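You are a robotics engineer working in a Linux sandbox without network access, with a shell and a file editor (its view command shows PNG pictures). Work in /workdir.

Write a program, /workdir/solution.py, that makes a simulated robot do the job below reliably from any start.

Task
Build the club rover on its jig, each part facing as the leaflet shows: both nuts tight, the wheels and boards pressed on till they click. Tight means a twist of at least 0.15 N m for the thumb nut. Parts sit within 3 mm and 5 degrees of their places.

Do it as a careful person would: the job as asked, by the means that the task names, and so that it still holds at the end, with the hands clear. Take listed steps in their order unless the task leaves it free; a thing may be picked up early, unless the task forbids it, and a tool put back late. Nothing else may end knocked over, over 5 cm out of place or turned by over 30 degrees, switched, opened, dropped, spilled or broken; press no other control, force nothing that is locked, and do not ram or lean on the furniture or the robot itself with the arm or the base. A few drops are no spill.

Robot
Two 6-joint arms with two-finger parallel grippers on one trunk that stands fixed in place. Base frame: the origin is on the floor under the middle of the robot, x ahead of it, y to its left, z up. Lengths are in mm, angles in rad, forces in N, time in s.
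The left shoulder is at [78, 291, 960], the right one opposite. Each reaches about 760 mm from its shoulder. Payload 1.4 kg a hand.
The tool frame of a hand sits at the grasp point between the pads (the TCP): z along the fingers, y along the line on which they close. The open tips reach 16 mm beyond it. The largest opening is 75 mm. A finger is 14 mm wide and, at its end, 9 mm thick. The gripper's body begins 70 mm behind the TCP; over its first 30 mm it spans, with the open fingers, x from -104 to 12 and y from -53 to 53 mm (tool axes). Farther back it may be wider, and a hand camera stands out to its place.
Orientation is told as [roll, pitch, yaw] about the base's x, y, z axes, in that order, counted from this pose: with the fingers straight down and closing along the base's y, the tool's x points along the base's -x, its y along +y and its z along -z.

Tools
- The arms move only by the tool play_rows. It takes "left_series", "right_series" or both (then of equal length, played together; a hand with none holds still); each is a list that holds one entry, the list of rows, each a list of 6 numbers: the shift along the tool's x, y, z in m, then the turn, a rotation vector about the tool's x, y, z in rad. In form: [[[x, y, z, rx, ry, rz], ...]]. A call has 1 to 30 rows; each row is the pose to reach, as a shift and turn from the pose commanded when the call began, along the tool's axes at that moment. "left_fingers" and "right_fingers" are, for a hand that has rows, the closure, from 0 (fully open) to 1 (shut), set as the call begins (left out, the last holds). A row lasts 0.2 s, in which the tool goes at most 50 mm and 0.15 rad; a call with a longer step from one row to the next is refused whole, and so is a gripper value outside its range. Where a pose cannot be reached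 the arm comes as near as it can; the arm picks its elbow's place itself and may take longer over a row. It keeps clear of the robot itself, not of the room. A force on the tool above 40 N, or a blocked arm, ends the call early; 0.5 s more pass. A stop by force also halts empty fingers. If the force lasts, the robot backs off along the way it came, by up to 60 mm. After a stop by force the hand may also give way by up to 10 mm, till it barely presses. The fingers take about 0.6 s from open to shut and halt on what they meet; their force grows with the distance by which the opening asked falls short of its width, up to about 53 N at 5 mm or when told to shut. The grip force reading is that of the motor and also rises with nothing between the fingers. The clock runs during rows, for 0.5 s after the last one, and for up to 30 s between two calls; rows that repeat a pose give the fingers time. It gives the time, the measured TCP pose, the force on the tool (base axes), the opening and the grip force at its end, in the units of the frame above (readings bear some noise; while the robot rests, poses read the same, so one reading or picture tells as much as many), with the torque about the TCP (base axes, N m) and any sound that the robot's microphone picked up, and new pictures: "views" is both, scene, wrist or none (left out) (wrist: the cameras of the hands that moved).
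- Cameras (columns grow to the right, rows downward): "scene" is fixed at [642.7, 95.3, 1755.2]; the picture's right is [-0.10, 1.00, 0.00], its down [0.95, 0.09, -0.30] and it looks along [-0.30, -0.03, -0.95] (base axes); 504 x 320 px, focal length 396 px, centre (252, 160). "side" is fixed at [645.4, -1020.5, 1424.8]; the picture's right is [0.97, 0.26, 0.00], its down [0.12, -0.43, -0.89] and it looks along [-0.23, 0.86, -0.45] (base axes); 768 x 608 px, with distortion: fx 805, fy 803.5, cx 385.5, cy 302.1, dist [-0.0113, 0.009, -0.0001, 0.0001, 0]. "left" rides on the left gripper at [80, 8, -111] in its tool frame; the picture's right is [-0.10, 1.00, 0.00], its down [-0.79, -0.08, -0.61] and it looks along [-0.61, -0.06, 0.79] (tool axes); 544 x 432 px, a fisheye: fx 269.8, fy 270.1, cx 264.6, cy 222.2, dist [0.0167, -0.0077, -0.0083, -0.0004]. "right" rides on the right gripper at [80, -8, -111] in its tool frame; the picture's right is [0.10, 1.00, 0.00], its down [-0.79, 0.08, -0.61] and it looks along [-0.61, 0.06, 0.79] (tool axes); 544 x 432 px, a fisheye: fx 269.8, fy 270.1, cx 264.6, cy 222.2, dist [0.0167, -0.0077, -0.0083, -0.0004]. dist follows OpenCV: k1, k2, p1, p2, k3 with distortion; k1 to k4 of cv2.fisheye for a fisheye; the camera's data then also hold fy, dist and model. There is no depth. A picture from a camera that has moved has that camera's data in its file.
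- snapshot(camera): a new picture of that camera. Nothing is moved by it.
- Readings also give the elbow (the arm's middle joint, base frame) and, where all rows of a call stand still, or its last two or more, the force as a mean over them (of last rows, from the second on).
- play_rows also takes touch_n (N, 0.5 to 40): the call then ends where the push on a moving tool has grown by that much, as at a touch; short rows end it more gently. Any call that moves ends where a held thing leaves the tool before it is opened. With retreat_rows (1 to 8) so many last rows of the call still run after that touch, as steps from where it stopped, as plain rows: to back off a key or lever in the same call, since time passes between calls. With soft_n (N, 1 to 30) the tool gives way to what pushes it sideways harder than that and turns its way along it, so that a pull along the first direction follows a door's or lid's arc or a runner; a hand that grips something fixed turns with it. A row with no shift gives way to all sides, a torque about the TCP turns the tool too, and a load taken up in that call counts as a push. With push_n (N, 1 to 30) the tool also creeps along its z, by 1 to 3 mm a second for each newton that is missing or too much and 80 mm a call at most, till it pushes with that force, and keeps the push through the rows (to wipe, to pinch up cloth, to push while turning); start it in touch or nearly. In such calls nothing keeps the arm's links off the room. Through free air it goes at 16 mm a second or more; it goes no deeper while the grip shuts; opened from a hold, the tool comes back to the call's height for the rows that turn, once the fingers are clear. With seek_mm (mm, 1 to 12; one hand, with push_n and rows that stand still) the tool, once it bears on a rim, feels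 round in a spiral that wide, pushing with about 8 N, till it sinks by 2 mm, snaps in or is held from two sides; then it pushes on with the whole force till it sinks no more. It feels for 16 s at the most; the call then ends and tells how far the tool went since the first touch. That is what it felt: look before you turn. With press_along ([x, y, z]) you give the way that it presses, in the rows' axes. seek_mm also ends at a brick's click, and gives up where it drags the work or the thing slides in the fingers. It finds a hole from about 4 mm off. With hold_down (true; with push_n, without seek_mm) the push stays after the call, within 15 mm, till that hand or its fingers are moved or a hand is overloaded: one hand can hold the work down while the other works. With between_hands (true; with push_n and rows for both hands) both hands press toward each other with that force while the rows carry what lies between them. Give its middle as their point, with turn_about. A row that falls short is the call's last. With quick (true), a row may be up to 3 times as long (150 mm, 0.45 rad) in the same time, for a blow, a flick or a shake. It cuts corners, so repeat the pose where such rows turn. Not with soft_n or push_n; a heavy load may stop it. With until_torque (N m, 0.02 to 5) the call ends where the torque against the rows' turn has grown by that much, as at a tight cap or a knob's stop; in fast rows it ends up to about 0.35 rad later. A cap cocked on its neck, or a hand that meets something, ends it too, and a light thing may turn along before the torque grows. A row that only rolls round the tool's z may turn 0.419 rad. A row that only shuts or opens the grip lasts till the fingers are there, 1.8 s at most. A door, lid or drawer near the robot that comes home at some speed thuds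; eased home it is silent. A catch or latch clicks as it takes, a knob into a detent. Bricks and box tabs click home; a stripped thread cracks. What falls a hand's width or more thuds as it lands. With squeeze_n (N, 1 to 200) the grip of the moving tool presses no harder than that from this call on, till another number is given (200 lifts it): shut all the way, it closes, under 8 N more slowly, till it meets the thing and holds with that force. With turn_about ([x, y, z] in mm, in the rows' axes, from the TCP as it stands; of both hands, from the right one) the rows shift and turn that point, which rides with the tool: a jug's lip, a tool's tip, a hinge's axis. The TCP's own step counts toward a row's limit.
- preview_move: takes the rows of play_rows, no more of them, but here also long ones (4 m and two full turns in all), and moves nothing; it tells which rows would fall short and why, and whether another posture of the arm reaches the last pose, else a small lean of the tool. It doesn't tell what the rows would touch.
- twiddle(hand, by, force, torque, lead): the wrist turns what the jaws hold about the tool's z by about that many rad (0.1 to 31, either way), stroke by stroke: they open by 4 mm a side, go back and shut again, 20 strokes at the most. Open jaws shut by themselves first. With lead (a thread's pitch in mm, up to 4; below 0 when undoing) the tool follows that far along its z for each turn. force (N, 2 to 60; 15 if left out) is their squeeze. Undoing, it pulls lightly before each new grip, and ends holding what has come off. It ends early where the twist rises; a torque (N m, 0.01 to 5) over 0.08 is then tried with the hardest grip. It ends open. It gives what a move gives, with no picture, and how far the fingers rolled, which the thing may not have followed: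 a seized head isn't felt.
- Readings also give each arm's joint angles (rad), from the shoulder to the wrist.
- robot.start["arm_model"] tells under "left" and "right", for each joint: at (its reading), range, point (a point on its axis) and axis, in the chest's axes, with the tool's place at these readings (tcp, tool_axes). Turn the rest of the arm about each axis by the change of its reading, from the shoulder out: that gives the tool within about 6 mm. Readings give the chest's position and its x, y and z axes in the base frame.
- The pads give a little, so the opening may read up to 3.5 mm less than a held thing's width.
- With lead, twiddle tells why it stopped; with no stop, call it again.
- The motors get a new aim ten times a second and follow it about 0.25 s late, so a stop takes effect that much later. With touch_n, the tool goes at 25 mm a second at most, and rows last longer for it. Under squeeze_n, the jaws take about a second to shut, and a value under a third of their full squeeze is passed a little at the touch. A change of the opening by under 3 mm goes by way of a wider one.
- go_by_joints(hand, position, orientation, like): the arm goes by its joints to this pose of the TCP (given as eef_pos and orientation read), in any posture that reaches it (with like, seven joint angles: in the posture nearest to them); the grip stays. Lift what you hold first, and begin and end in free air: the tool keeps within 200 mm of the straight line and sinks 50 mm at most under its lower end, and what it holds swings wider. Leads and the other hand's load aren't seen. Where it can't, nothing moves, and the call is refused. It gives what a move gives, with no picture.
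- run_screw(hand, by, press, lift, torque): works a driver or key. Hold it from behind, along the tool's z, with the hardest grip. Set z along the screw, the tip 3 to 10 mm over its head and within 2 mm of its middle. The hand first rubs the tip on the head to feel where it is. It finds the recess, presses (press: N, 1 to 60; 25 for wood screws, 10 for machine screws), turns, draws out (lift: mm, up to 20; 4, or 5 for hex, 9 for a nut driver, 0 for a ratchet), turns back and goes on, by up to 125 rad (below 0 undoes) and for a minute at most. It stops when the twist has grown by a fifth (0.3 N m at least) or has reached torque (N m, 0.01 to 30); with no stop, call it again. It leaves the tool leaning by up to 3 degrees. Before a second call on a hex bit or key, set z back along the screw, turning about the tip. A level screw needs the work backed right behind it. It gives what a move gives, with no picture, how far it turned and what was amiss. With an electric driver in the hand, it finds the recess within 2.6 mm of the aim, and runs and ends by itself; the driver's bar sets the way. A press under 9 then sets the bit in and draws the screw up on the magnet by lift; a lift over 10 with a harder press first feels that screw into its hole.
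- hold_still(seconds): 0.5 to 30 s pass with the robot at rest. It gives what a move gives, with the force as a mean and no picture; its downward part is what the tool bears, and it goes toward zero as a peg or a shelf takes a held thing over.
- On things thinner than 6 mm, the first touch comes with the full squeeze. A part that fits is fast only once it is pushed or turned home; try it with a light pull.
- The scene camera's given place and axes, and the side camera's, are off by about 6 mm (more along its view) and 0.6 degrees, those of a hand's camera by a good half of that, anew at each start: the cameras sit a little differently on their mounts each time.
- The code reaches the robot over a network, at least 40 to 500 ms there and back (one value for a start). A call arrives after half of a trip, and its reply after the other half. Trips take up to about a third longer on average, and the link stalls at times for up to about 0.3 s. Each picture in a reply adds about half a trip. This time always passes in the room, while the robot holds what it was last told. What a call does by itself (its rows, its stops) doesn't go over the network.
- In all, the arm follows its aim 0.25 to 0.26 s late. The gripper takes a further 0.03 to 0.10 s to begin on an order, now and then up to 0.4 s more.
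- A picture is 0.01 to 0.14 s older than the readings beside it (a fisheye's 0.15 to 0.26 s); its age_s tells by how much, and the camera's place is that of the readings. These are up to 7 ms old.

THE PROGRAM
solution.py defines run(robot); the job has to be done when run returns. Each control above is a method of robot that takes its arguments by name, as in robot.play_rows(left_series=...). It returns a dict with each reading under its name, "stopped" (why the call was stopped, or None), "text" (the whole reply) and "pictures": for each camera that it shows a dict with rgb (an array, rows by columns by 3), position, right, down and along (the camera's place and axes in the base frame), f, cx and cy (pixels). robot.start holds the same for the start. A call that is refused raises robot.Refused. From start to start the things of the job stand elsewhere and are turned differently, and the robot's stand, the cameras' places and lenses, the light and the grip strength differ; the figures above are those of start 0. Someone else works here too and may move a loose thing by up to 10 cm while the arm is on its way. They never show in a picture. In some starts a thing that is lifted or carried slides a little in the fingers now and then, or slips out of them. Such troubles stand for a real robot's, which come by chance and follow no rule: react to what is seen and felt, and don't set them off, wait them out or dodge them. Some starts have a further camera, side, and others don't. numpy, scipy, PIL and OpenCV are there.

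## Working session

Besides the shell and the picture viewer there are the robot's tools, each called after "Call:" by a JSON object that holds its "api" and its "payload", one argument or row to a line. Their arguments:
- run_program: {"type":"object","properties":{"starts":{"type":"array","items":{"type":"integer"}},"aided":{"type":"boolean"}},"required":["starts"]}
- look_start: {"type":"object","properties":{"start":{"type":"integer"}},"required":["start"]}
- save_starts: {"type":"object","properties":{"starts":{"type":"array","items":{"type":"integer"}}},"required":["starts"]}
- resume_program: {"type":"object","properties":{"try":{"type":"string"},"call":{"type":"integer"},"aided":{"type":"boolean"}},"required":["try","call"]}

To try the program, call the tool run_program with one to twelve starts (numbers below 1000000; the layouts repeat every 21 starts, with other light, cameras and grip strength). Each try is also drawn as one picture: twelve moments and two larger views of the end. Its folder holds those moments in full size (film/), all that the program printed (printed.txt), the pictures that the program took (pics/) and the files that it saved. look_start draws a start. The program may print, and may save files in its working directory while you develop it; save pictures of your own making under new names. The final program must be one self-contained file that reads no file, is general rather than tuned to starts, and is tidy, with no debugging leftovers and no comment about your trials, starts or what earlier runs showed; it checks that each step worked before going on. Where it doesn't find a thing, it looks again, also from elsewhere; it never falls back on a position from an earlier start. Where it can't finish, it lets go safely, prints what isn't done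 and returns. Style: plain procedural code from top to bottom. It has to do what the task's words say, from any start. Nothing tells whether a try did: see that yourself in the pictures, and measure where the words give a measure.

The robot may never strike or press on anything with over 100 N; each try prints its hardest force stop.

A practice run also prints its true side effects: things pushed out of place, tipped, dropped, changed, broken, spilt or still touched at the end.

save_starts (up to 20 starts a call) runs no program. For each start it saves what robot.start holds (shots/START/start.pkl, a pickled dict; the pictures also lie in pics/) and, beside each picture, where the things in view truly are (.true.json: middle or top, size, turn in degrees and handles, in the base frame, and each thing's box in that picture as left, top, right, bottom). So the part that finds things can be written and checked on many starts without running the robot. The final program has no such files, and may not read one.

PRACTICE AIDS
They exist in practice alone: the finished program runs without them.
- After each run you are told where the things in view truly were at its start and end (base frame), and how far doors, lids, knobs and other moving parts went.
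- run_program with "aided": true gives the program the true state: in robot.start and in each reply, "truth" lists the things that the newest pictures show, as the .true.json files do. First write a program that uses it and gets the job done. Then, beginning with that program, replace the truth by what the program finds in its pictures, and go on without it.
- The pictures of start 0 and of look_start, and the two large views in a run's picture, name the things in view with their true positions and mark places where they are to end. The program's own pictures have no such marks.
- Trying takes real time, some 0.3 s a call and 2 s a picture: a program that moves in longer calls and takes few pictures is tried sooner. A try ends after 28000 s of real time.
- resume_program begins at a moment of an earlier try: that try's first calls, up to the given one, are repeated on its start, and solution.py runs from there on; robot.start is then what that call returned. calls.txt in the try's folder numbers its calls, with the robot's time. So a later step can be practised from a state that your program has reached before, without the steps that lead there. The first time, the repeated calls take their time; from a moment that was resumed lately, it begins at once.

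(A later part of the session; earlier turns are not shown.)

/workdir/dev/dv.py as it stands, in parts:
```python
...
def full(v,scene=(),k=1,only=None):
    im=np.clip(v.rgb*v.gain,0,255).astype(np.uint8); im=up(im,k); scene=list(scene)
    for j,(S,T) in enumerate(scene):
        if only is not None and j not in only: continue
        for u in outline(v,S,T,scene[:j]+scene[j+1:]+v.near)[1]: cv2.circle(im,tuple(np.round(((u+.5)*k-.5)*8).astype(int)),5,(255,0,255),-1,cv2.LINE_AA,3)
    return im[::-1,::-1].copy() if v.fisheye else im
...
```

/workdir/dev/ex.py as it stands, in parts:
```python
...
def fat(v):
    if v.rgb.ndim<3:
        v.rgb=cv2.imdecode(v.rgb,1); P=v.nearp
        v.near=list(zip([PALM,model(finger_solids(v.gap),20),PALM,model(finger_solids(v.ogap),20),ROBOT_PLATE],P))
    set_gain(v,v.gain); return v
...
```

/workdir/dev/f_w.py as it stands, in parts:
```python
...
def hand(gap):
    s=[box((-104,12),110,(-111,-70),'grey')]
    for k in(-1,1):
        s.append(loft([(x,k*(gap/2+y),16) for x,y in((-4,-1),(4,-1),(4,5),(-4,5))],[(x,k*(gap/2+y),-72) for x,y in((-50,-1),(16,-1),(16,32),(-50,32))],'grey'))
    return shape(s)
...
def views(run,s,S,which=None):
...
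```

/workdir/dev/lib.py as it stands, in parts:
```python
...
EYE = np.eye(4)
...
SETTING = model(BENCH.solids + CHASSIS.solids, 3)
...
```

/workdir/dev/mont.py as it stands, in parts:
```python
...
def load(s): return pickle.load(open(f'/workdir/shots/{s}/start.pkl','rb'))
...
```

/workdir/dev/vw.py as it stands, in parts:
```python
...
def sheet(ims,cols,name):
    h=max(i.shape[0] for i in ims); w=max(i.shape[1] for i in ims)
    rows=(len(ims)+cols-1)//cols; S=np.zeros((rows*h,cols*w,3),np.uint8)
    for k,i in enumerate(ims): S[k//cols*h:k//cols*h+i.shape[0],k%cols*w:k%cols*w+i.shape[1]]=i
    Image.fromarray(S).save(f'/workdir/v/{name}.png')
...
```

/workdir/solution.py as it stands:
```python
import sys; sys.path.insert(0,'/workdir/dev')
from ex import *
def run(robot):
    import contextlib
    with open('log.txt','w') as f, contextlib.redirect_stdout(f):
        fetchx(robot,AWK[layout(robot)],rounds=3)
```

```bash
cd /workdir/dev/src; cat e_calib.py d_track.py; cat ../ex.py
```

```text
# ---------------------------------------------------------------- where the hands truly are
#
# The readings miss the true pose by degrees. For each arm a Kalman filter learns the errors from the poses at which
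# its camera sees the bench: stand (6), joint zeros (6), sag (3), camera mount (6) and a local remainder (6).

STAND, ZEROS, SAG, MOUNT, LOCAL = slice(0, 6), slice(6, 12), slice(12, 15), slice(15, 21), slice(21, 27)
LOCAL_DOUBT = np.array([0.8] * 3 + [0.0025] * 3)
FIRST_DOUBT = np.r_[12, 12, 4, 0.01, 0.015, 0.02, [0.035] * 6, [0.015] * 3, [2.5] * 3, [0.006] * 3, LOCAL_DOUBT]
SIGHT_DOUBT = np.array([0.15] * 3 + [0.0006] * 3)


def stand_pose(job, arm, errors):
    foot = shift(ARM_FOOT[arm.hand])
    return inverse(job.jig) @ foot @ from_step(errors[STAND]) @ inverse(foot)


def joint_errors(q, errors):
    upper, fore = np.sin(q[..., 1]), np.sin(q[..., 1] + q[..., 2] - 0.24)
    hand = np.sin(q[..., 1:4].sum(-1))
    sag = np.zeros(q.shape)
    sag[..., 1:4] = np.stack([0.6 * upper + 0.4 * fore, fore + 0.5 * hand, hand], -1) * errors[SAG]
    return errors[ZEROS] + sag


def true_tool(job, arm, q, errors=None):
    """Where the tool is when the joints read q."""
    errors = arm.errors if errors is None else errors
    return stand_pose(job, arm, errors) @ tool_pose(arm.hand, q + joint_errors(q, errors)) @ from_step(errors[LOCAL])


def solve(job, arm, tools):
    """The joint readings at which the tool truly is at these poses, and the room left to the limits."""
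    wanted = inverse(stand_pose(job, arm, arm.errors)) @ tools @ inverse(from_step(arm.errors[LOCAL]))
    true_q, room = joint_angles(arm.hand, wanted)
    q = true_q - joint_errors(true_q - joint_errors(true_q, arm.errors), arm.errors)
    return q, np.minimum(room, joint_angles(arm.hand, tool_pose(arm.hand, q))[1] - (q[..., 2] < 0.3))


def mount_pose(arm, errors=None):
    return arm.mount @ from_step((arm.errors if errors is None else errors)[MOUNT])


def expected_camera(job, arm):
    """The camera's pose by the filter, and how each error would move it."""
    def camera(errors):
        return true_tool(job, arm, arm.q, errors) @ mount_pose(arm, errors)
    sizes = FIRST_DOUBT / 100
    pose = camera(arm.errors)
    return pose, (to_step(inverse(pose) @ np.array([camera(arm.errors + step) for step in np.diag(sizes)])) / sizes[:, None]).T


def learn(arm, slopes, surprise, noise):
    gain = arm.doubt @ slopes.T @ np.linalg.inv(slopes @ arm.doubt @ slopes.T + noise)
    arm.errors = arm.errors + gain @ surprise
    arm.doubt = arm.doubt - gain @ slopes @ arm.doubt


def forget_locally(arm):
    """The local remainder fades as the arm moves on."""
    keep = np.ones(len(FIRST_DOUBT))
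    keep[LOCAL] = 0.9 * np.exp(-norm(arm.q - arm.q_seen) / 0.4)
    arm.errors, arm.q_seen = arm.errors * keep, arm.q
    arm.doubt = arm.doubt * np.outer(keep, keep) + np.diag((1.00002 - keep ** 2) * FIRST_DOUBT ** 2)


def painted_points(view, scene, pitch):
    """Points of the first model of a scene as a grid of pixels sees them, with their paints and pixels."""
    pixels = pixel_grid(view, pitch)
    ways = rays(view, pixels)
    depth, paint, thing, _ = cast(scene + view.near, view.pose, ways)
    seen = thing == 0
    return carry(view.pose, ways[seen] * depth[seen, None]), paint[seen], pixels[seen]


def colour_match(view, points, paint, poses):
    """How well painted points match the picture at each pose of a stack."""
    pixels = project(view, carry(inverse(view.pose) @ poses, points))
    return np.where(in_picture(view, pixels), likeness(tone(sample(view.image, pixels)), paint), 0.4).mean(-1)


def balance_colours(view, scene):
    """Evens out the camera's exposure and cast by the green mat, or by whatever else is known."""
    _, paint, pixels = painted_points(view, scene, 9)
    seen = view.rgb[pixels[:, 1], pixels[:, 0]] + 1.0
    ratio = COLOURS[paint] / seen
    on_mat = (paint == PAINT_INDEX["mat"]) & (seen[:, 1] > 1.1 * seen[:, 0]) & (seen[:, 1] > seen[:, 2])
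    if on_mat.sum() > 30:
        set_gain(view, np.median(ratio[on_mat], 0))
    elif len(ratio) > 30:
        set_gain(view, view.gain * np.median(ratio[:, 1]) / view.gain[1])


def find_jig(picture):
    """The jig's pose in the base frame from the fixed camera overhead, and how well it matches."""
    view = new_view(picture, camera_pose(picture))
    set_gain(view, 125 / view.rgb.mean((0, 1)) ** 0.5 / view.rgb.mean() ** 0.5)
    floor = np.mgrid[-420:421:28, -200:201:20].reshape(2, -1).T
    floor = np.r_[floor, np.mgrid[-50:51:12, -80:81:14].reshape(2, -1).T, np.mgrid[225:300:14, -70:91:20].reshape(2, -1).T]
    ways = np.c_[floor, np.full(len(floor), -5000)]
    depth, paint, _, _ = cast([(SETTING, EYE)], shift(0, 0, MAT + 5000), unit(ways))
    points = unit(ways) * depth[:, None] + (0, 0, MAT + 5000)
    best, spans = np.array([480.0, 30, -np.pi / 2]), np.array([160, 260, 1.3])
    for counts in ((9, 14, 19), (7, 7, 7), (7, 7, 7)):
        tried = best + np.stack(np.meshgrid(*[np.linspace(-1, 1, n) for n in counts]), -1).reshape(-1, 3) * spans
        poses = turn(2, tried[:, 2])
        poses[:, :2, 3] = tried[:, :2]
        chosen = colour_match(view, points, paint, poses).argmax()
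        best, spans, jig = tried[chosen], 2.4 * spans / np.array(counts), poses[chosen]
        balance_colours(view, [(SETTING, jig)])
    found = fit_edges(SETTING, jig, [view], [], (15, 15, 0.01, 1e-5, 1e-5, 0.05), (6, 3, 2))
    return found.pose, found.score


def aim_roughly(view, setting, doubt):
    """Turns a view's camera to where the bench's colours match best."""
    for span in (3 * doubt, 0.8 * doubt):
        points, paint, _ = painted_points(view, [(setting, EYE)], 14)
        if len(points) < 30:
            return
        turns = np.tile(EYE, (7 ** 3, 1, 1))
        turns[:, :3, :3] = Rotation.from_rotvec(np.mgrid[-1:1:7j, -1:1:7j, -1:1:7j].reshape(3, -1).T * span).as_matrix()
        match = colour_match(view, points, paint, view.pose @ inverse(turns) @ inverse(view.pose))
        place_view(view, view.pose @ turns[match.argmax()])
        balance_colours(view, [(setting, EYE)])


def place_view(view, pose):
    """Moves a view's camera, and with it the gripper in front of it."""
    view.near = [(shape, pose @ inverse(view.pose) @ at) for shape, at in view.near]
    view.pose = pose


def known_parts(job, but=None):
    return [(part.kind.shape, part.pose) for part in job.parts if part.pose is not None and part is not but]


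def hand_view(job, arm, picture):
    """Places a hand camera's picture by the bench in it, and lets the arm's filter learn from that."""
    forget_locally(arm)
    expected, slopes = expected_camera(job, arm)
    doubt = slopes @ arm.doubt @ slopes.T
    view = new_view(picture, expected)
    tool = expected @ inverse(mount_pose(arm))
    view.hand, view.near = arm.hand, [(PALM, tool), (model(finger_solids(arm.gap), 20), tool)]
    set_gain(view, arm.gain)
    others = known_parts(job)
    balance_colours(view, [(job.setting, EYE)] + others)
    angle = np.sqrt(np.diag(doubt)[3:].max() + np.diag(doubt)[:3].max() / 250 ** 2)
    if angle > 0.015:
        aim_roughly(view, job.setting, min(angle, 0.05))
    reaches = (10, 5, 2) if angle > 0.008 else (5, 2)
    found = fit_edges(job.setting, EYE, [view], others, 4 * doubt, reaches, expected, view.pose @ inverse(expected))
    view.score = found.score
    view.sure = found.score > 0.25 and found.score * found.count > 40
    if view.sure:
        seen = found.information - np.linalg.inv(4 * doubt) + np.diag([1e-4] * 3 + [1.0] * 3)
        step = to_step(inverse(expected) @ inverse(found.pose) @ view.pose)
        learn(arm, slopes, np.linalg.solve(seen, found.information @ step), 12 * np.linalg.inv(seen) + np.diag(SIGHT_DOUBT ** 2))
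        arm.gain = view.gain
    place_view(view, true_tool(job, arm, arm.q) @ mount_pose(arm))
    return view


def calibrate_mount(arm, views):
    """Learns how the camera sits on the gripper from the open fingers in its pictures."""
    seen = [Record(**{**vars(view), "pose": mount_pose(arm), "near": [(PALM, EYE)]}) for view in views]
    found = fit_edges(model(finger_solids(arm.gap), 1.5), EYE, seen, [], np.diag(FIRST_DOUBT[MOUNT] ** 2), (12, 6, 3, 2), seen[0].pose)
    if found.score > 0.3:
        step = to_step(inverse(seen[0].pose) @ inverse(found.pose) @ seen[0].pose)
        noise = np.linalg.inv(found.information) * len(views) + np.diag(SIGHT_DOUBT ** 2)
        learn(arm, np.eye(len(FIRST_DOUBT))[MOUNT], step, noise)
    return found.score > 0.3


def new_arm(reply, hand):
    read = read_pose(reply, hand)
    q = joint_angles(hand, read)[0]
    return Record(hand=hand, aim=read, lost=True, q=q, q_seen=q, gap=reply[hand + "_finger_gap"], held=None, grip=None, width=0,
                  lead=np.zeros(6), errors=np.zeros(len(FIRST_DOUBT)), doubt=np.diag(FIRST_DOUBT ** 2), gain=np.ones(3),
                  mount=inverse(read) @ camera_pose(reply["pictures"][hand]))


# ---------------------------------------------------------------- fitting a model's edges to pictures

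def outline(view, shape, pose, others):
    """The visible edge points with different paints on their sides: indices, pixels, normals and those paints."""
    local = inverse(view.pose) @ pose
    points = carry(local, shape.points)
    pixels, depth = project(view, points), norm(points)
    along = project(view, points + 0.2 * shape.along @ local[:3, :3].T) - pixels
    index = np.flatnonzero(in_picture(view, pixels) & (points[:, 2] > 10) & (norm(along) * depth > 0.05 * view.focal[0]))
    pixels, normals = pixels[index], unit(along[index, ::-1] * (-1, 1))
    met = cast([(shape, pose)] + others, view.pose, rays(view, np.r_[pixels - 0.4 * normals, pixels + 0.4 * normals]))
    reach, paint, thing, piece = [values.reshape(2, -1) for values in met]
    seen = ((thing == 0) & (piece == shape.owner[index])).any(0) & (paint[0] != paint[1])
    seen &= reach.min(0) > depth[index] * (1 - 3 / view.focal[0])
    return index[seen], pixels[seen], normals[seen], paint[:, seen]


def edge_candidates(view, shape, pose, others, reach):
    """For each outline point, the three best edges of the picture within `reach` pixels across it."""
    index, pixels, normals, paint = outline(view, shape, pose, others + view.near)
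    if not len(index):
        return index, pixels, normals, np.zeros((0, 3)), np.zeros((0, 3))
    steps = np.arange(-reach - 2, reach + 2.01, 0.5)
    across, along = pixels[:, None] + steps[:, None] * normals[:, None], normals[:, None, ::-1] * (1, -1)
    colour = sum(sample(view.image, across + side * along) for side in (-1, 0, 1)) / 3
    slope, tones = norm(colour[:, 2:] - colour[:, :-2])[:, 2:-2], tone(colour)
    first, second = paint[:, :, None]
    change = tones[:, 6:] - tones[:, :-6]
    agrees = np.where((first < 0) | (second < 0), 0.7, (unit(change) * unit(TONES[second] - TONES[first])).sum(-1))
    power = np.clip(agrees, 0, 1) * np.minimum(norm(change) / 1.5, 1)
    power *= np.sqrt(likeness(tones[:, :-6], first) * likeness(tones[:, 6:], second))
    before, here, after = slope[:, :-2], slope[:, 1:-1], slope[:, 2:]
    power = power[:, 1:-1] * ((here > before) & (here >= after) & (here > 2.5))
    offset = steps[4:-4] + 0.25 * (before - after) / np.minimum(before + after - 2 * here, -1e-6)
    best = np.argsort(-power, 1)[:, :3]
    return index, pixels, normals, np.take_along_axis(offset, best, 1), np.take_along_axis(power, best, 1)


def pull_of_edges(at, offsets, power, sigma):
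    """How far each outline point should move, and how sure that is."""
    weight = power * np.exp(-0.5 * np.minimum(((offsets - at[:, None]) / sigma) ** 2, 50))
    total = weight.sum(1)
    return (weight * (offsets - at[:, None])).sum(1) / (total + 1e-9), total / (total + 0.15)


def fit_edges(shape, pose, views, others, spread, reaches, pivot=EYE, prior=None):
    """Refines a pose. `spread` is the doubt about the prior, as a step of the frame `pivot` of the model.

    Gives the pose, the share of the outline that was found, its number of points and the pose's information.
    """
    prior = pose if prior is None else prior
    belief = np.linalg.inv(spread if np.ndim(spread) == 2 else np.diag(np.square(spread, dtype=float)))
    sizes = np.array([0.1, 0.1, 0.1, 0.001, 0.001, 0.001])
    nudges = np.array([EYE] + [pivot @ from_step(step) @ inverse(pivot) for step in np.diag(sizes)])
    for reach in reaches:
        found = [edge_candidates(view, shape, pose, others, reach) for view in views]
        for sigma in np.geomspace(max(0.6 * reach, 0.8), max(0.12 * reach, 0.6), 6):
            information, pull = belief.copy(), -belief @ to_step(inverse(prior @ pivot) @ pose @ pivot)
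            sure = count = 0
            for view, (index, pixels, normals, offsets, power) in zip(views, found):
                moved = project(view, carry(inverse(view.pose) @ pose @ nudges, shape.points[index]))
                at = ((moved - pixels) * normals).sum(-1)
                slopes = (at[1:] - at[0]) / sizes[:, None]
                wanted, weight = pull_of_edges(at[0], offsets, power, sigma)
                sure, count = sure + weight.sum(), count + len(weight)
                weighted = slopes * weight / (1.5 * sigma) ** 2
                information += weighted @ slopes.T
                pull += weighted @ wanted
            pose = pose @ pivot @ from_step(np.linalg.solve(information, pull)) @ inverse(pivot)
    return Record(pose=from_step(to_step(pose)), score=sure / max(count, 1), count=count, information=information)
# experiment helpers: truth-aided starts and logging
from dv import *
import lib, time
class Spy:
    def __init__(s,r): s.r=r; s.start=r.start; s.Refused=r.Refused; s.last=r.start; s.n=0; s.loud=True
    def __getattr__(s,name):
        def f(**k):
            rep=getattr(s.r,name)(**k); s.n+=1
            if name!='snapshot':
                s.last=rep
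                extra=[l for l in rep['text'].split('\n') if l and not l.startswith(('left_','right_','chest','time','stops so far','left joints','right joints','truth'))]
                if extra and s.loud: print(' >>',s.n,[e[:150] for e in extra],end=' ')
            return rep
        return f
VIEWS=[]
_hv=lib.hand_view
def hv(job,arm,p):
    v=_hv(job,arm,p); v.tool=actual(job,arm); v.gap=arm.gap; v.q=arm.q; v.call=job.robot.n; v.ogap=job.arms[OTHER[arm.hand]].gap; v.chassis=job.chassis; v.parts=[(p.name,p.pose) for p in job.parts]; VIEWS.append(v); return v
lib.hand_view=hv
def slim(v):
    return Record(**{**vars(v),'image':None,'rgb':cv2.imencode('.jpg',v.rgb,[cv2.IMWRITE_JPEG_QUALITY,97,cv2.IMWRITE_JPEG_SAMPLING_FACTOR,cv2.IMWRITE_JPEG_SAMPLING_FACTOR_444])[1],'near':[],'nearp':[T for _,T in v.near],'ogap':getattr(v,'ogap',75)})
def fat(v):
    if v.rgb.ndim<3:
        v.rgb=cv2.imdecode(v.rgb,1); P=v.nearp
        v.near=list(zip([PALM,model(finger_solids(v.gap),20),PALM,model(finger_solids(v.ogap),20),ROBOT_PLATE],P))
    set_gain(v,v.gain); return v
def save():
    pickle.dump([slim(v) for v in VIEWS],open('views.pkl','wb'))
def loadviews(run):
    return [fat(v) for v in pickle.load(open(f'/workdir/runs/{run}/views.pkl','rb'))]
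NAMES={'battery holder':'battery holder','motor':'gear motor','clamp':'motor clamp','thumb nut':'thumb nut','wheel':'drive wheel','controller':'controller board','line sensor':'line sensor','sonar':'sonar module'}
def rel(T,H):
    d=to_step(inverse(shift(H[:3,3]))@T@inverse(pose_of(H[:3,:3],(0,0,0)))); return np.r_[d[:3],np.degrees(d[3:])].round(1)
def wrench(job,arm):
    r=job.robot.last; R=job.jig[:3,:3].T; return np.r_[R@np.array(r.get(arm.hand+'_mean force',r[arm.hand+'_wrist_force'])),R@np.array(r[arm.hand+'_wrist_torque'])]
def ckpt(job,name):
    d=dict(leaflet=job.leaflet,jig=job.jig,chassis=job.chassis,setting=job.setting,n=job.robot.n,parts=[{k:[slim(x) for x in v] if k=='views' else v for k,v in vars(p).items() if k in('pose','done','tries','fast','spot','views','plain','origin')} for p in job.parts],
      arms={h:{**vars(a),'held':None if a.held is None else [p is a.held for p in job.parts].index(True)} for h,a in job.arms.items()})
    pickle.dump(d,open(f'ck_{name}.pkl','wb')); print('CKPT',name,job.robot.n,'t',job.robot.last['time_s'])
def restore(robot,run,name):
    d=pickle.load(open(f'/workdir/runs/{run}/ck_{name}.pkl','rb')); job=Record(robot=Spy(robot) if robot else None,heard=[],jig=d['jig'],chassis=d.get('chassis',EYE),setting=d.get('setting',SETTING),parts=new_parts(),arms={},leaflet=d.get('leaflet',[shift(x,184,0) for x in (-40,40)]))
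    if robot: job.robot.n=d['n']
    for p,e in zip(job.parts,d['parts']): vars(p).update(e); p.views=[fat(v) for v in p.views]
    for h,a in d['arms'].items():
        job.arms[h]=Record(**{'lead':np.zeros(6),**a})
        if a['held'] is not None: job.arms[h].held=job.parts[a['held']]
    return job
def layout(robot):
    T=robot.start['truth']; T=T['things'] if isinstance(T,dict) else T
    c=np.array([t['centre'] for t in T if t['name']=='battery holder'][0])
    return int(np.argmin([norm(c-[t['centre'] for t in things(s) if t['name']=='battery holder'][0]) for s in range(21)]))
def show(T):
    z=T[:3,2]; return f"c{'XYZ'[abs(T[:3,1]).argmax()]} t{np.degrees(np.arccos(-z[2])):.0f}@{np.degrees(np.arctan2(z[1],z[0])):.0f}"
lib.rel,lib.show,lib.wrench=rel,show,wrench
def trial(robot,which,first=None,early=True):
    import traceback
    job=first or start_job(Spy(robot))
    try:
        if first is None: look_round(job); ckpt(job,'0'); early and fetch_early(job); ckpt(job,'E')
        for k in which:
            try: build_in(job,job.parts[k])
            except Trouble as e: print('GAVE UP',e); recover(job)
            ckpt(job,str(k+1))
    except Exception: traceback.print_exc(file=sys.stdout)
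    save(); print('DONE',[(p.name[:8],p.done) for k,p in enumerate(job.parts) if k in which],'t',job.robot.last['time_s'])
    return job
TRACE=[]
_play=lib.play
def play_(job,arm,path,gap=None,**o):
    import inspect
    try: return _play(job,arm,path,gap,**o)
    finally:
        TRACE.append(Record(n=job.robot.n,t=job.robot.last['time_s'],hand=arm.hand,who='<'.join(f.function for f in inspect.stack(0)[1:4]),actual=actual(job,arm),cmd=commanded(job,arm),
            free=true_tool(job,arm,aimed(arm)-arm.lead),gap=arm.gap,w=wrench(job,arm),rows=len(path),q=arm.q,aim=aimed(arm)))
lib.play=play=play_
_save=save
def save():
    _save(); pickle.dump(TRACE,open('trace.pkl','wb'))
AWK={0:[9,10],1:[9],2:[5],3:[10],5:[5,9],6:[4],8:[10],9:[9,10],10:[8],13:[8,10],14:[8],15:[5,7],16:[0],17:[4],18:[8],20:[8,10]}
def fetchx(robot,which,first=None,rounds=4,early=True):
    import traceback
    job=first or start_job(Spy(robot))
    try:
        if first is None: look_round(job); ckpt(job,'0'); early and fetch_early(job); ckpt(job,'E')
        for k in which:
            part=job.parts[k]
            for n in range(rounds+1):
                try:
                    locate(job,part); print('AT',part.name,part.pose[:3,3].round(),part.pose[2,:3].round(2),'yaw',np.degrees(np.arctan2(part.pose[1,0],part.pose[0,0])).round())
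                    ckpt(job,f'{k}_{n}')
                    m=plan_move(job,part)
                    if m is not None and m.final and m.true is None: print('READY',round(m.cost,1)); break
                    if n<rounds: move_part(job,part)
                except Trouble as e:
                    print(e,'; again'); part.tries+=1; recover(job); lose_sight_of(part)
    except Exception: traceback.print_exc(file=sys.stdout)
    save(); print('DONE t',job.robot.last['time_s'])
    return job
```

```bash
cd /workdir; ls runs | tail -12; cat dev/t14.py; cat dev/lg.sh; cat dev/mksol.py; cat dev/dv.py
```

```text
040_start229
040_start230
041_start210
041_start216
041_start224
041_start227
042_start210
042_start216
042_start219
042_start223
042_start227
042_start230
from ex import *
run=sys.argv[1]; a,b=int(sys.argv[2]),int(sys.argv[3]); k=int(sys.argv[4]); r=float(sys.argv[5]); P=new_parts(); ims=[]
at=eval(sys.argv[6]) if len(sys.argv)>6 else None
for v in pickle.load(open(f'/workdir/runs/{run}/views.pkl','rb')):
    if a<=v.call<=b:
        fat(v); T=v.parts[k][1]
        c=at if at is not None else carry(T,P[k].kind.middle)
        sc=[(P[k].kind.shape,T)] if T is not None else []
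        ims.append(lab(crop(v,c,r,380,sc+[(CHASSIS,v.chassis)]),f'{v.call} {v.hand} {v.score:.2f}'))
sheet(ims[:12],4 if len(ims)>6 else 3,'a')
for r in /workdir/runs/$1*; do echo == $(basename $r); cut -c1-${2:-230} $r/log.txt | grep -v -E '^CKPT|^ find' ; done
import glob,re
s=''.join(open(f).read() for f in sorted(glob.glob('/workdir/dev/src/*.py')))
open('/workdir/solution.py','w').write(''.join(l for l in s.splitlines(True) if not l.rstrip().endswith('#dbg')))
# dev helpers on top of lib
from lib import *
import pickle, sys
from vw import sheet, lab, up, load
from tab import things, frame
np.set_printoptions(precision=2,suppress=True,linewidth=170)
def board(s):
    o,a,R=frame(things(s%21)); a=np.round(a/(np.pi/4))*np.pi/4
    return shift(np.round(o))@turn(2,a)
def truth(s,name):
    B=board(s); out=[]
    for t in things(s):
        if t['name']==name: out.append((carry(inverse(B),np.array(t['centre'],float)),np.radians(t['yaw'])-np.arctan2(B[1,0],B[0,0]),t['tilt']))
    return sorted(out,key=lambda o:o[0][0])
def crop(v,p,r,k=400,scene=(),only=None,gain=1.15):
    P=carry(inverse(v.pose),np.asarray(p,float)); D=norm(P); d=P/D; x=unit(np.cross(d,v.pose[2,:3])); y=np.cross(d,x)
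    g=np.linspace(-r,r,k); X,Y=np.meshgrid(g,g); u=project(v,P+X[...,None]*x+Y[...,None]*y).astype(np.float32)
    im=np.clip(cv2.remap(v.rgb,u,None,cv2.INTER_CUBIC)*v.gain*gain,0,255).astype(np.uint8); scene=list(scene)
    for j,(S,T) in enumerate(scene):
        if only is not None and j not in only: continue
        R=rays(v,outline(v,S,T,scene[:j]+scene[j+1:]+v.near)[1]); R=R[R@d>.2]; R=R*(D/(R@d))[:,None]
        for a,b in zip(R@x,R@y): cv2.circle(im,(int((a+r)/(2*r)*(k-1)*8),int((b+r)/(2*r)*(k-1)*8)),7,(255,0,255),-1,cv2.LINE_AA,3)
    return im
def full(v,scene=(),k=1,only=None):
    im=np.clip(v.rgb*v.gain,0,255).astype(np.uint8); im=up(im,k); scene=list(scene)
    for j,(S,T) in enumerate(scene):
        if only is not None and j not in only: continue
        for u in outline(v,S,T,scene[:j]+scene[j+1:]+v.near)[1]: cv2.circle(im,tuple(np.round(((u+.5)*k-.5)*8).astype(int)),5,(255,0,255),-1,cv2.LINE_AA,3)
    return im[::-1,::-1].copy() if v.fisheye else im
def refine(build,par,free,obs,reaches=(4,3,2,2),spread=(3,3,3,.03,.03,.03),step=1.5,psig=2.):
    """obs: Record(view,T,g,others)"""
    par=dict(par); p0=np.array([par[k] for k in free]); h=np.array([.1,.1,.1,.001,.001,.001]); steps=[from_step(e) for e in np.diag(h)]
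    groups=sorted({o.g for o in obs}); nf=len(free); B=lambda p:build(Record(**p))
    for reach in reaches:
        S=model(B(par),step); seen=[edge_candidates(o.view,S,o.T,o.others,reach) for o in obs]
        dS=[(model(B({**par,k:par[k]+.05}),step,S.counts).points-S.points)/.05 for k in free]; pts=S.points.copy()
        for sigma in np.geomspace(reach*0.6,0.5,5):
            N=nf+6*len(groups); H=np.diag(np.r_[np.full(nf,1/psig**2),np.tile(1/np.array(spread)**2,len(groups))]); b=np.zeros(N); b[:nf]=(p0-[par[k] for k in free])/psig**2; rs=[];ws=[]
            for o,(i,u,n,pos,power) in zip(obs,seen):
                v=o.view; A=inverse(v.pose)@o.T; X=pts[i]; u0=project(v,carry(A,X)); g=groups.index(o.g)
                J=np.stack([((project(v,carry(A,X+d[i]*.05))-u0)*n).sum(1)/.05 for d in dS]+[((project(v,carry(A@e,X))-u0)*n).sum(1)/hh for e,hh in zip(steps,h)],1)
                r,w=pull_of_edges(((u0-u)*n).sum(1),pos,power,sigma); rs.append(r);ws.append(w); w=w/sigma**2; ix=np.r_[np.arange(nf),nf+6*g+np.arange(6)]
                H[np.ix_(ix,ix)]+=J.T@(J*w[:,None]); b[ix]+=J.T@(w*r)
            x=np.linalg.solve(H,b)
            for k,d,e in zip(free,dS,x): par[k]+=e; pts+=d*e
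            for o in obs: g=groups.index(o.g); o.T=o.T@from_step(x[nf+6*g:nf+6*g+6])
    sd=np.sqrt(np.diag(np.linalg.inv(H))); rs,ws=np.concatenate(rs),np.concatenate(ws)
    print('rms',np.sqrt((ws*rs**2).sum()/ws.sum()).round(2),'inl',ws.mean().round(2),', '.join(f'{k}={par[k]:.1f}'+(f'(±{s:.1f})' if s>.25 else '') for k,s in zip(free,sd)))
    return par
def colours(obs,S):
    acc={}; names=list(PAINTS)
    for o in obs:
        v=o.view; c=project(v,carry(inverse(v.pose)@o.T,S.corners)); lo,hi=np.maximum(c.min(0),0).astype(int),np.minimum(c.max(0),[543,431]).astype(int)
        if (hi<=lo+2).any(): continue
        U=np.stack(np.meshgrid(np.arange(lo[0],hi[0]),np.arange(lo[1],hi[1])),-1)
        _,paint,thing,_=cast([(S,o.T)]+o.others+v.near,v.pose,rays(v,U.reshape(-1,2))); paint=np.where((thing==0)&in_picture(v,U.reshape(-1,2)),paint,-1).reshape(U.shape[:2]).astype(np.float32)
        ok=(cv2.erode(paint,np.ones((3,3)))==cv2.dilate(paint,np.ones((3,3))))
        for p in np.unique(paint[ok]):
            if p>=0: acc.setdefault(names[int(p)],[]).append(v.image[lo[1]:hi[1],lo[0]:hi[0]][ok&(paint==p)])
    for k,a in acc.items():
        a=np.concatenate(a); t=tone(a); print(k,len(a),np.median(a,0).round().astype(int),'sd',(1.48*np.median(abs(t-np.median(t,0)),0)).round(1),end='; ')
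    print()
def oldviews():
    V=pickle.load(open('/workdir/dev/V.pkl','rb')); out={}
    for run,vs in V.items():
        for (i,h),p in vs.items():
            v=new_view(p,shift(0,0,-1)@p['pose']); set_gain(v,p['gain']*[82/80,118/120,1.01]); v.hand=h; v.gap=p['gap']; v.score=p['score']; out[run[:3]+run[9:],i,h[0]]=v
    return out
def newviews(f='V2.pkl'):
    V=pickle.load(open('/workdir/dev/'+f,'rb'))
    for v in V.values(): set_gain(v,v.gain)
    return {k:v for k,v in V.items() if v.sure}
```

```bash
cd /workdir/dev/src; cat c_parts.py c_models.py
```

```text
# ---------------------------------------------------------------- the parts, each in the axes that it has when built in

def battery_solids():
    solids = [box("black", 31.8, 57.6, (-10, -2))] + frame("black", (-15.9, 15.9), (-28.8, 28.8), (-2, 5.3), 1.5)
    for side in SIDES:
        solids += [rod("cell", 1, (side * 7.4, 1.5), (-side * 24.9, 14.4), (side * 12.8, 14.4)),
                   rod("copper", 1, (side * 7.4, 1.5), (side * 12.8, 14.4), (side * 24.9, 14.4))]
    return solids


def bevelled(paint, width, height, bevel, y):
    x, z = width / 2, height / 2
    ring = [(x, z - bevel), (x - bevel, z), (bevel - x, z), (-x, z - bevel)]
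    ring += [(-a, -b) for a, b in ring]
    return loft(paint, *[[(a, at, b) for a, b in ring] for at in y])


def motor_solids():
    return [bevelled("yellow", 18.8, 21.8, 1, (-3.7, 32)), box("yellow", 8.6, (-15, -3.7), 21.6),
            bevelled("steel", 15, 18.8, 3.4, (-27, -3.7)), bevelled("black", 16.3, 18.7, 1, (-31.2, -27)),
            rod("white", 0, (SHAFT_Y, 0), (9.4, 7.5), (15, 7.5), sides=12),
            rod("white", 0, (SHAFT_Y, 0), (15, 4.7), (22.8, 4.7), sides=12)]


def clamp_solids():
    return [box("red", 108, 22, 8)] + [rod("hole", 2, (side * 27.1, 0), (-4.02, 6.3), (4.02, 6.3), sides=12) for side in SIDES]


def nut_solids():
    return [rod("brass", 2, (0, 0), (-2, 22.7), (6.4, 22.7), (7, 21.5), sides=24), rod("brass", 2, (0, 0), (-7, 13), (-2, 13)),
            rod("bore", 2, (0, 0), (-7.02, 5.5), (7.02, 5.5), sides=10)]


def wheel_solids():
    return [rod("black", 0, (0, 0), (-8, 52), (-6, 56), (6, 56), (8, 52), sides=32),
            rod("orange", 0, (0, 0), (0, 41.7), (8.02, 41.7), sides=24), rod("hub", 0, (0, 0), (-8.02, 41.4), (0, 41.4), sides=24)]


def controller_solids():
    solids = [box("green", 43.9, 52, (-1.6, 0)), box("steel", 12.7, (10, 25.5), (0, 9)),
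              box("black", 12.9, about(-6.1, 12.9), (0, 1.5)), box("red", about(12, 4.6), about(-18.2, 4.6), (0, 2.8))]
    for side in SIDES:
        x = side * CONTROLLER_SOCKET[0]
        solids += [box("black", about(x, 6.8), 42.5, (-8.6, -1.6)), box("gold", about(x, 0.8), 39, (-14.7, -8.6))]
    return solids


def line_sensor_solids():
    return [box("maroon", 75.8, 28.7, (-1.6, 0)), box("black", 75.6, (-14, -2.9), (-24.6, -1.6)),
            box("black", 24.2, about(10.7, 6.5), (-8.6, -1.6)), box("gold", 19, about(10.7, 0.8), (-14.7, -8.6))
            ] + [box("trimmer", about(14 * place, 4.7), about(-7.6, 4.7), (0, 2.9)) for place in range(-2, 3)]


def sonar_solids():
    solids = [box("teal", 45.1, 1.6, 21), box("black", 13.6, (-8, 3.5), (-14.6, -10.5)), box("gold", 8.8, 0.8, (-20.8, -14.6)),
              box("black", 26, (0.8, 1.1), 7)]
    for side in SIDES:
        solids += [rod("steel", 1, (side * 13.1, 0), (-12.5, 14.6), (-11.6, 15.8), (-0.8, 15.8)),
                   rod("mesh", 1, (side * 13.1, 0), (-12.52, 12.2), (-12, 12.2))]
    return solids


# The room that a finger takes, in steps: z from and to, back edge, thickness.
FINGER_STEPS = ((5.5, 16, -7, 9), (-13, 5.5, -31, 10), (-30, -13, -52, 17), (-44, -30, -62, 22))


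def body_blocks(gap):
    """The room that the fingers' bases, the gripper's body, the wrist and the camera take: x, half width and z of each block."""
    return (((-97, 8), gap / 2 + 24, (-70, -44)), ((-104, 12), max(54, gap / 2 + 24), (-100, -70)), ((-95, 5), 50, (-200, -100)),
            ((66, 90), 17, (-136, -104)), ((92, 104), 17, (-136, -121)), ((12, 66), 12, (-130, -112)))


def pad_points(gap, outside=True):
    """Points on the bulk of both fingers, or on their inner faces alone, in the tool's frame."""
    points = []
    for start, end, back, thick in FINGER_STEPS:
        for z in np.arange(end, start, -6.2 if end > 0 else -9):
            for x in np.linspace(back, 7, int((7 - back) / (4.6 - min(z, 0) / 8)) + 1):
                points += [(x, side * (gap / 2 + y * thick), z) for side in SIDES for y in ((0, 0.5, 1) if outside else (0,))]
    return np.array(points)


def body_points(gap):
    """Points on the gripper's body, its camera and the wrist, in the tool's frame."""
    points = []
    for x, y, z in body_blocks(gap):
        counts = [int((b - a) / 22) + 2 for a, b in (x, (-y, y), z)]
        grid = np.stack(np.meshgrid(*[np.linspace(0, 1, count) for count in counts]), -1).reshape(-1, 3)
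        grid = grid[((grid == 0) | (grid == 1)).any(1)]
        points.append(grid * (x[1] - x[0], 2 * y, z[1] - z[0]) + (x[0], -y, z[0]))
    return np.concatenate(points)


def distance_to_gripper(points, gap):
    """Lower bound of each point's distance from a gripper whose fingers open a little from this gap."""
    blocks = [(x, (0, y), z) for x, y, z in body_blocks(gap + 8)]
    blocks += [((back, 7), (gap / 2, gap / 2 + thick + 4), (start, end)) for start, end, back, thick in FINGER_STEPS]
    x, y, z = points[..., 0], np.abs(points[..., 1]), points[..., 2]
    return np.min([np.max([np.abs(at - np.mean(span)) - np.ptp(span) / 2 for at, span in zip((x, y, z), block)], 0) for block in blocks], 0)


def grasps_of(shape, pinches):
    """Tool poses in a part's frame, their widths and costs. A pinch is an axis, a width, a cost and spots to hold."""
    poses, widths, costs = [], [], []
    for axis, width, cost, spots in pinches:
        skin = np.r_[pad_points(width + 4.2, False), pad_points(width + 11, False)]
        for rank, spot in enumerate(spots):
            for way in SIDES:
                start = pose_of(np.roll(np.diag([1.0, way, way]), axis - 1, 0), spot)
                for depth in (4, 8, 12):
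                    tools = start @ turn(1, np.radians(np.arange(0, 360, 5))) @ shift(0, 0, -depth)
                    tools = tools[distance_to(shape, carry(tools, skin)).min(1) > 1.8]
                    tools = tools[distance_to(shape, carry(tools, body_points(width)[::3])).min(1) > 6]
                    poses += list(tools)
                    widths += [width] * len(tools)
                    costs += [cost + 0.5 * rank / len(spots) + (depth / 12) ** 2 * 0.5] * len(tools)
    return Record(poses=np.array(poses), widths=np.array(widths), costs=np.array(costs))


def resting_poses(shape, turns):
    """The ways in which a part can lie on a level floor through the origin, each with the angle that tips it over."""
    volumes = np.array([ConvexHull(solid.corners).volume for solid in shape.solids])
    weight_at = volumes @ shape.middles / volumes.sum()
    rests = []
    for plane in np.unique(ConvexHull(shape.corners).equations.round(5), axis=0):
        axes = Rotation.align_vectors([(0, 0, -1)], [plane[:3]])[0].as_matrix()
        height = -(plane[:3] @ weight_at + plane[3])
        pose = pose_of(axes, (0, 0, height)) @ shift(-weight_at)
        corners = carry(pose, shape.corners)
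        margin = -ConvexHull(corners[corners[:, 2] < 0.1, :2], qhull_options="QJ").equations[:, 2].max()
        rests.append(Record(pose=pose, tipping=np.degrees(np.arctan2(margin, height))))
    kept = []
    for rest in sorted(rests, key=lambda rest: -rest.tipping):
        if rest.tipping > 1 and all(((other.pose @ turns)[:, 2, :3] @ rest.pose[2, :3]).max() < 0.985 for other in kept):
            kept.append(rest)
    return kept


def new_kind(name, solids, telling, pinches, turns=(EYE,), round_about=None):
    """`turns` leave the part as it is; a round part may turn freely about one axis."""
    shape = model(solids, 1.5)
    if round_about is not None:
        turns = turn(round_about, np.radians(np.arange(0, 360, 15)))
    return Record(name=name, shape=shape, turns=np.array(turns), round_about=round_about, pinches=pinches, grasps=None,
                  telling=telling.split(), looks=None,
                  rests=resting_poses(shape, np.array(turns)),
                  middle=(shape.corners.min(0) + shape.corners.max(0)) / 2, radius=np.ptp(shape.corners, axis=0).max() / 2)


SHAFT_Y = 20.3
HALF_TURNS = [turn(axis, np.pi) for axis in range(3)]
BATTERY = new_kind("battery holder", battery_solids(), "cell copper",
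                   [(0, 32, 0, [(0, y, z) for y in (0, -12, -20, -26) for z in (1, 3)]), (1, 57.5, 0, [(0, 0, 1)])], (EYE, HALF_TURNS[2]))
MOTOR = new_kind("motor", motor_solids(), "yellow",
                 [(0, 18.8, 0, [(0, y, z) for y in (0, -13, -20, -25, -29) for z in (1.5, -2)]), (2, 22.2, 0, [(0, 4, 0)])])
CLAMP = new_kind("clamp", clamp_solids(), "red", [(1, 22, 0, [(x, 0, 0) for x in (0, 12, -12, 44, -44)])], [EYE] + HALF_TURNS)
NUT = new_kind("thumb nut", nut_solids(), "brass", [(1, 22.7, 0, [(0, 0, 3), (0, 0, 5)])], round_about=2)
WHEEL = new_kind("wheel", wheel_solids(), "black orange", [(1, 56, 0, [(0, 0, 0), (3, 0, 0)]), (0, 16, 2.5, [(0, 0, 24)])], round_about=0)
CONTROLLER = new_kind("controller", controller_solids(), "green",
                      [(0, 43.9, 0, [(0, y, -1) for y in (0, -8, 8, -17, 17)]), (1, 52, 0, [(x, 0, -1) for x in (0, 8, -8, 15, -15)])])
LINE_SENSOR = new_kind("line sensor", line_sensor_solids(), "maroon",
                       [(1, 28.7, 0, [(x, 0, -2) for x in (0, 14, -14, 28, -28)]),
                        (2, 27.5, 0.5, [(x, -8.5, -10.85) for x in (7, -7, 21, -21, 34, -34)])])
SONAR = new_kind("sonar", sonar_solids(), "teal",
                 [(0, 45.1, 0, [(0, -1, 2), (0, -1, 6)]), (1, 13.4, 0, [(x, -5.8, z) for x in (15, -15) for z in (2, 5)]),
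                  (2, 21, 0, [(x, -1, 0) for x in (17, -17, 20, -20)]), (2, 15.8, 0.3, [(x, y, 0) for x in (14, -14) for y in (-9, -11)])])


def new_parts():
    """The parts in the leaflet's order, each with its place, the way that it goes in and how far."""
    def part(kind, home, stroke, drop, sink=2.6, forces=(2,), way=(0, 0, -1), side=0, plug=(0, 0, 0), foot=None):
        return Record(kind=kind, name={-1: "left ", 0: "", 1: "right "}[side] + kind.name, home=home, stroke=stroke, drop=drop,
                      sink=sink, forces=forces, way=np.array(way, float), side=side, plug=np.array(plug, float), foot=foot,
                      clicks=len(forces) > 1, pose=None, spot=None, views=[], plain=False,
                      done=False, fast=False, tries=0)
    axle, board = DECK + 11.2, SOCKET_TOP + 8.6
    parts = [part(BATTERY, shift(*BATTERY_BAY, DECK + 10), 5.5, 2, foot=(16, 29, 10))]
    parts += [part(MOTOR, shift(side * MOTOR_BAY[0], MOTOR_BAY[1], axle) @ turn(1, np.pi * (side < 0)), 5.5, 2, side=side,
                   foot=(9.4, 32.3, 11.2)) for side in SIDES]
    parts += [part(CLAMP, shift(0, STUD[1], DECK + 26.4), 18, 7)]
    parts += [part(NUT, shift(side * STUD[0], STUD[1], DECK + 37.4), 10, 4, side=side) for side in SIDES]
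    parts += [part(WHEEL, shift(side * 70.0, MOTOR_BAY[1] + SHAFT_Y, axle) @ turn(2, np.pi * (side < 0)), 7, 0, 4, (2, 3.5, 5, 7),
                   (-side, 0, 0), side)
              for side in SIDES]
    parts += [part(CONTROLLER, shift(0, CONTROLLER_SOCKET[1], board), 6, 2, forces=(2, 4, 7, 10), plug=(0, 0, -14)),
              part(LINE_SENSOR, shift(0, LINE_SOCKET[1] - 10.7, board), 6, 2, forces=(2, 4, 7, 10), plug=(0, 10.7, -14)),
              part(SONAR, shift(*SONAR_SOCKET, SOCKET_TOP + 14.6), 6, 0, -1.5, (4, 7.5, 10.5, 13), plug=(0, 0, -20.8))]
    return parts


# ---------------------------------------------------------------- the bench, the chassis and the gripper

TABLE, MAT, DECK = 740.0, 750.0, 773.6
SIDES = (-1, 1)
STUD = (27.3, 56.15)
STUD_TOP, SOCKET_TOP = DECK + 40.3, DECK + 8.4
BATTERY_BAY, MOTOR_BAY = (0.0, 47.75), (46.55, 46.2)
CONTROLLER_SOCKET, SONAR_SOCKET, LINE_SOCKET = (18.16, -20.8), (0.0, -59.1), (0.0, -80.3)


def frame(paint, x, y, z, wall):
    return [box(paint, (x[0], x[0] + wall), y, z), box(paint, (x[1] - wall, x[1]), y, z),
            box(paint, (x[0] + wall, x[1] - wall), (y[0], y[0] + wall), z),
            box(paint, (x[0] + wall, x[1] - wall), (y[1] - wall, y[1]), z)]


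def socket(x, y, width, length):
    return [box("socket", about(x, width), about(y, length), (DECK, SOCKET_TOP)),
            box("slot", about(x, width - 4.9), about(y, length - 4.9), (SOCKET_TOP, SOCKET_TOP + 0.02))]


def chassis_solids():
    walls = (DECK, DECK + 5.5)
    solids = [box("blue", 120, 172, (DECK - 1.8, DECK))]
    solids += frame("white", (-19, 19), about(BATTERY_BAY[1], 64.3), walls, 2.37)
    solids += socket(*SONAR_SOCKET, 15.9, 7.3) + socket(*LINE_SOCKET, 26.05, 7.3)
    for side in SIDES:
        stud = (side * STUD[0], STUD[1])
        solids += frame("white", about(side * MOTOR_BAY[0], 24.9), about(MOTOR_BAY[1], 71.35), walls, 2.37)
        solids += socket(side * CONTROLLER_SOCKET[0], CONTROLLER_SOCKET[1], 7.3, 44.05)
        solids += [rod("stud", 2, stud, (DECK, 7.6), (DECK + 22.4, 7.6), sides=12),
                   rod("steel", 2, stud, (DECK + 22.4, 4.7), (STUD_TOP, 4.7), sides=12)]
    return solids


def bench_solids():
    """The table, both work boards and the wooden blocks that are fixed to the green one."""
    block = 765.5
    solids = [box("table", (-500, 620), (-204.3, 560), (TABLE - 30, TABLE)),
              box("wood", 720, (-164.9, 144.9), (TABLE, MAT - 0.02)), box("mat", 712.5, (-161.1, 141.1), (MAT - 1, MAT)),
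              box("wood", (366.2, 606), (65.9, 486), (TABLE, MAT - 0.02)), box("navy", (370, 602), (69.7, 482), (MAT - 1, MAT)),
              box("paper", (-346.2, -245.5), (-159.3, -144.8), (MAT, MAT + 0.2)),
              box("wood", about(260.4, 89), (-79.6, 99.8), (MAT, block))]
    for x, y, width, length in ((242.2, 61.2, 2.6, 41.3), (278.6, 61.2, 2.6, 41.3), (260.4, -9.5, 10.8, 2.6), (260.4, -71.7, 20.8, 2.6)):
        solids.append(box("slot", about(x, width), about(y, length), (block, block + 0.02)))
    for side in SIDES:
        solids += [box("wood", about(side * 64.85, 7.5), (-49.8, -15.4), (MAT, 772.7)),
                   box("wood", about(side * 47.8, 14.4), (87, 92.3), (MAT, 772.3)),
                   box("wood", about(side * 48.7, 12.3), (-93.5, -88.2), (MAT, 772.7)),
                   box("wood", about(side * 48, 14.8), 172, (MAT, 771.6)),
                   box("wood", about(side * 160.8, 29.4), about(65.5, 58.2), (MAT, 760.2)),
                   box("wood", about(-260.8 + side * 35.1, 7.4), about(-80, 39.4), (MAT, 757.8))]
    return solids


def finger_solids(gap):
    """Both fingers in the tool's frame. Each section: z, x from and to, thickness at both of these."""
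    sections = ((15.5, -4.6, 5.8, 2.7, 2.7), (6.3, -13.6, 6.1, 3.4, 4.3), (-12, -26.8, 6.3, 4, 7.3), (-38.4, -60, 6.3, 4, 18.3))
    solids = []
    for side in SIDES:
        rings = [[(x, side * (gap / 2 + y), z) for x, y in ((back, 0), (front, 0), (front, thick), (back, thin))]
                 for z, back, front, thin, thick in sections]
        solids += [loft("grey", near, far) for near, far in zip(rings, rings[1:])]
    return solids


BENCH = model(bench_solids(), 3)
CHASSIS = model(chassis_solids(), 2)
SETTING = model(BENCH.solids + CHASSIS.solids, 3)
PALM = model([box("grey", (-104, 12), 130, (-111, -44)), box("grey", (-70, 6), 125, (-44, -38.4))])
```

```bash
cd /workdir/dev; export OMP_NUM_THREADS=1 OPENBLAS_NUM_THREADS=1; cat > t26.py <<'E'
from ex import *
import glob
for r in sorted(glob.glob('/workdir/runs/042*')+glob.glob('/workdir/runs/038*')):
    V=pickle.load(open(r+'/views.pkl','rb'))
    bad=[(v.call,v.hand[0],round(v.score,2)) for v in V if not v.sure]
    print(r[-12:],len(V),'med',np.median([v.score for v in V]).round(2),'low',np.sort([v.score for v in V if v.sure])[:4],bad)
E
python3 t26.py; bash lg.sh 042_start216 200
```

```text
/038_start12 100 med 0.51 low [0.35 0.35 0.36 0.36] []
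s/038_start7 93 med 0.49 low [0.32 0.32 0.33 0.36] []
042_start210 30 med 0.46 low [0.39 0.39 0.4  0.4 ] []
042_start216 26 med 0.42 low [0.32 0.33 0.38 0.39] [(32, 'l', np.float64(0.12)), (38, 'l', np.float64(0.16)), (44, 'l', np.float64(0.1)), (56, 'l', np.float64(0.26))]
042_start219 34 med 0.52 low [0.42 0.43 0.45 0.45] []
042_start223 25 med 0.47 low [0.37 0.41 0.42 0.42] [(44, 'l', np.float64(0.23))]
042_start227 20 med 0.45 low [0.36 0.41 0.41 0.42] [(38, 'l', np.float64(0.41)), (43, 'l', np.float64(0.33))]
042_start230 25 med 0.49 low [0.43 0.44 0.45 0.45] [(60, 'r', np.float64(0.23))]
== 042_start216
leaflet [ 40. 180.] 2 3.02 0.26
 closely left thumb nut [-376.   11.  747.] [0.4  0.78 1.07]
 closely left thumb nut [-376.   13.  749.] [0.4  0.9  1.25]
AT left thumb nut [-376.   12.  750.] [ 0.03  0.27 -0.96] yaw -27.0
## left thumb nut left 26.0 cX t53@124 LOOSE 2.2 8.7 t 93.3
 refit 0.25 [0.17 0.5 ] [-0.3  0.4 -0.2  0.2 -0.7  0.3]the left thumb nut is not where it was ; again
 closely left thumb nut [-376.   12.  750.] [0.25 0.53 1.36]
 closely left thumb nut [-372.    9.  754.] [0.35 1.08 1.26]
AT left thumb nut [-379.   14.  746.] [-0.72  0.63 -0.27] yaw 131.0
no hand can get at the left thumb nut ; again
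 closely left thumb nut [-379.   14.  746.] [0.68 1.95 1.45]
AT left thumb nut [-376.   14.  747.] [0. 0. 1.] yaw -101.0
## left thumb nut left 24.0 cX t53@122 LOOSE 1.8 8.6 t 130.7
 refit 0.6 [0.14 0.11] [-0.  -0.   0.   0.  -0.  -0.9]the left thumb nut is not where it was ; again
 closely left thumb nut [-376.   14.  747.] [0.42 1.55 1.03]
 closely left thumb nut [-373.   11.  749.] [0.56 1.83 1.43]
AT left thumb nut [-376.   12.  746.] [-0.  0.  1.] yaw 88.0
DONE t 153.9
```

```bash
cd /workdir/dev; export OMP_NUM_THREADS=1 OPENBLAS_NUM_THREADS=1; cat > t27.py <<'E'
from ex import *
ims=[]
for r,cs in (('042_start216',(32,38,44,56)),('042_start223',(44,)),('042_start227',(38,43)),('042_start230',(60,))):
    for v in pickle.load(open(f'/workdir/runs/{r}/views.pkl','rb')):
        if v.call in cs:
            fat(v); ims.append(lab(full(v,[(SETTING,EYE)]),f'{r[-3:]} {v.call} {v.score:.2f}'))
sheet(ims,4,'a')
E
python3 t27.py
```

```text
(no output)
```

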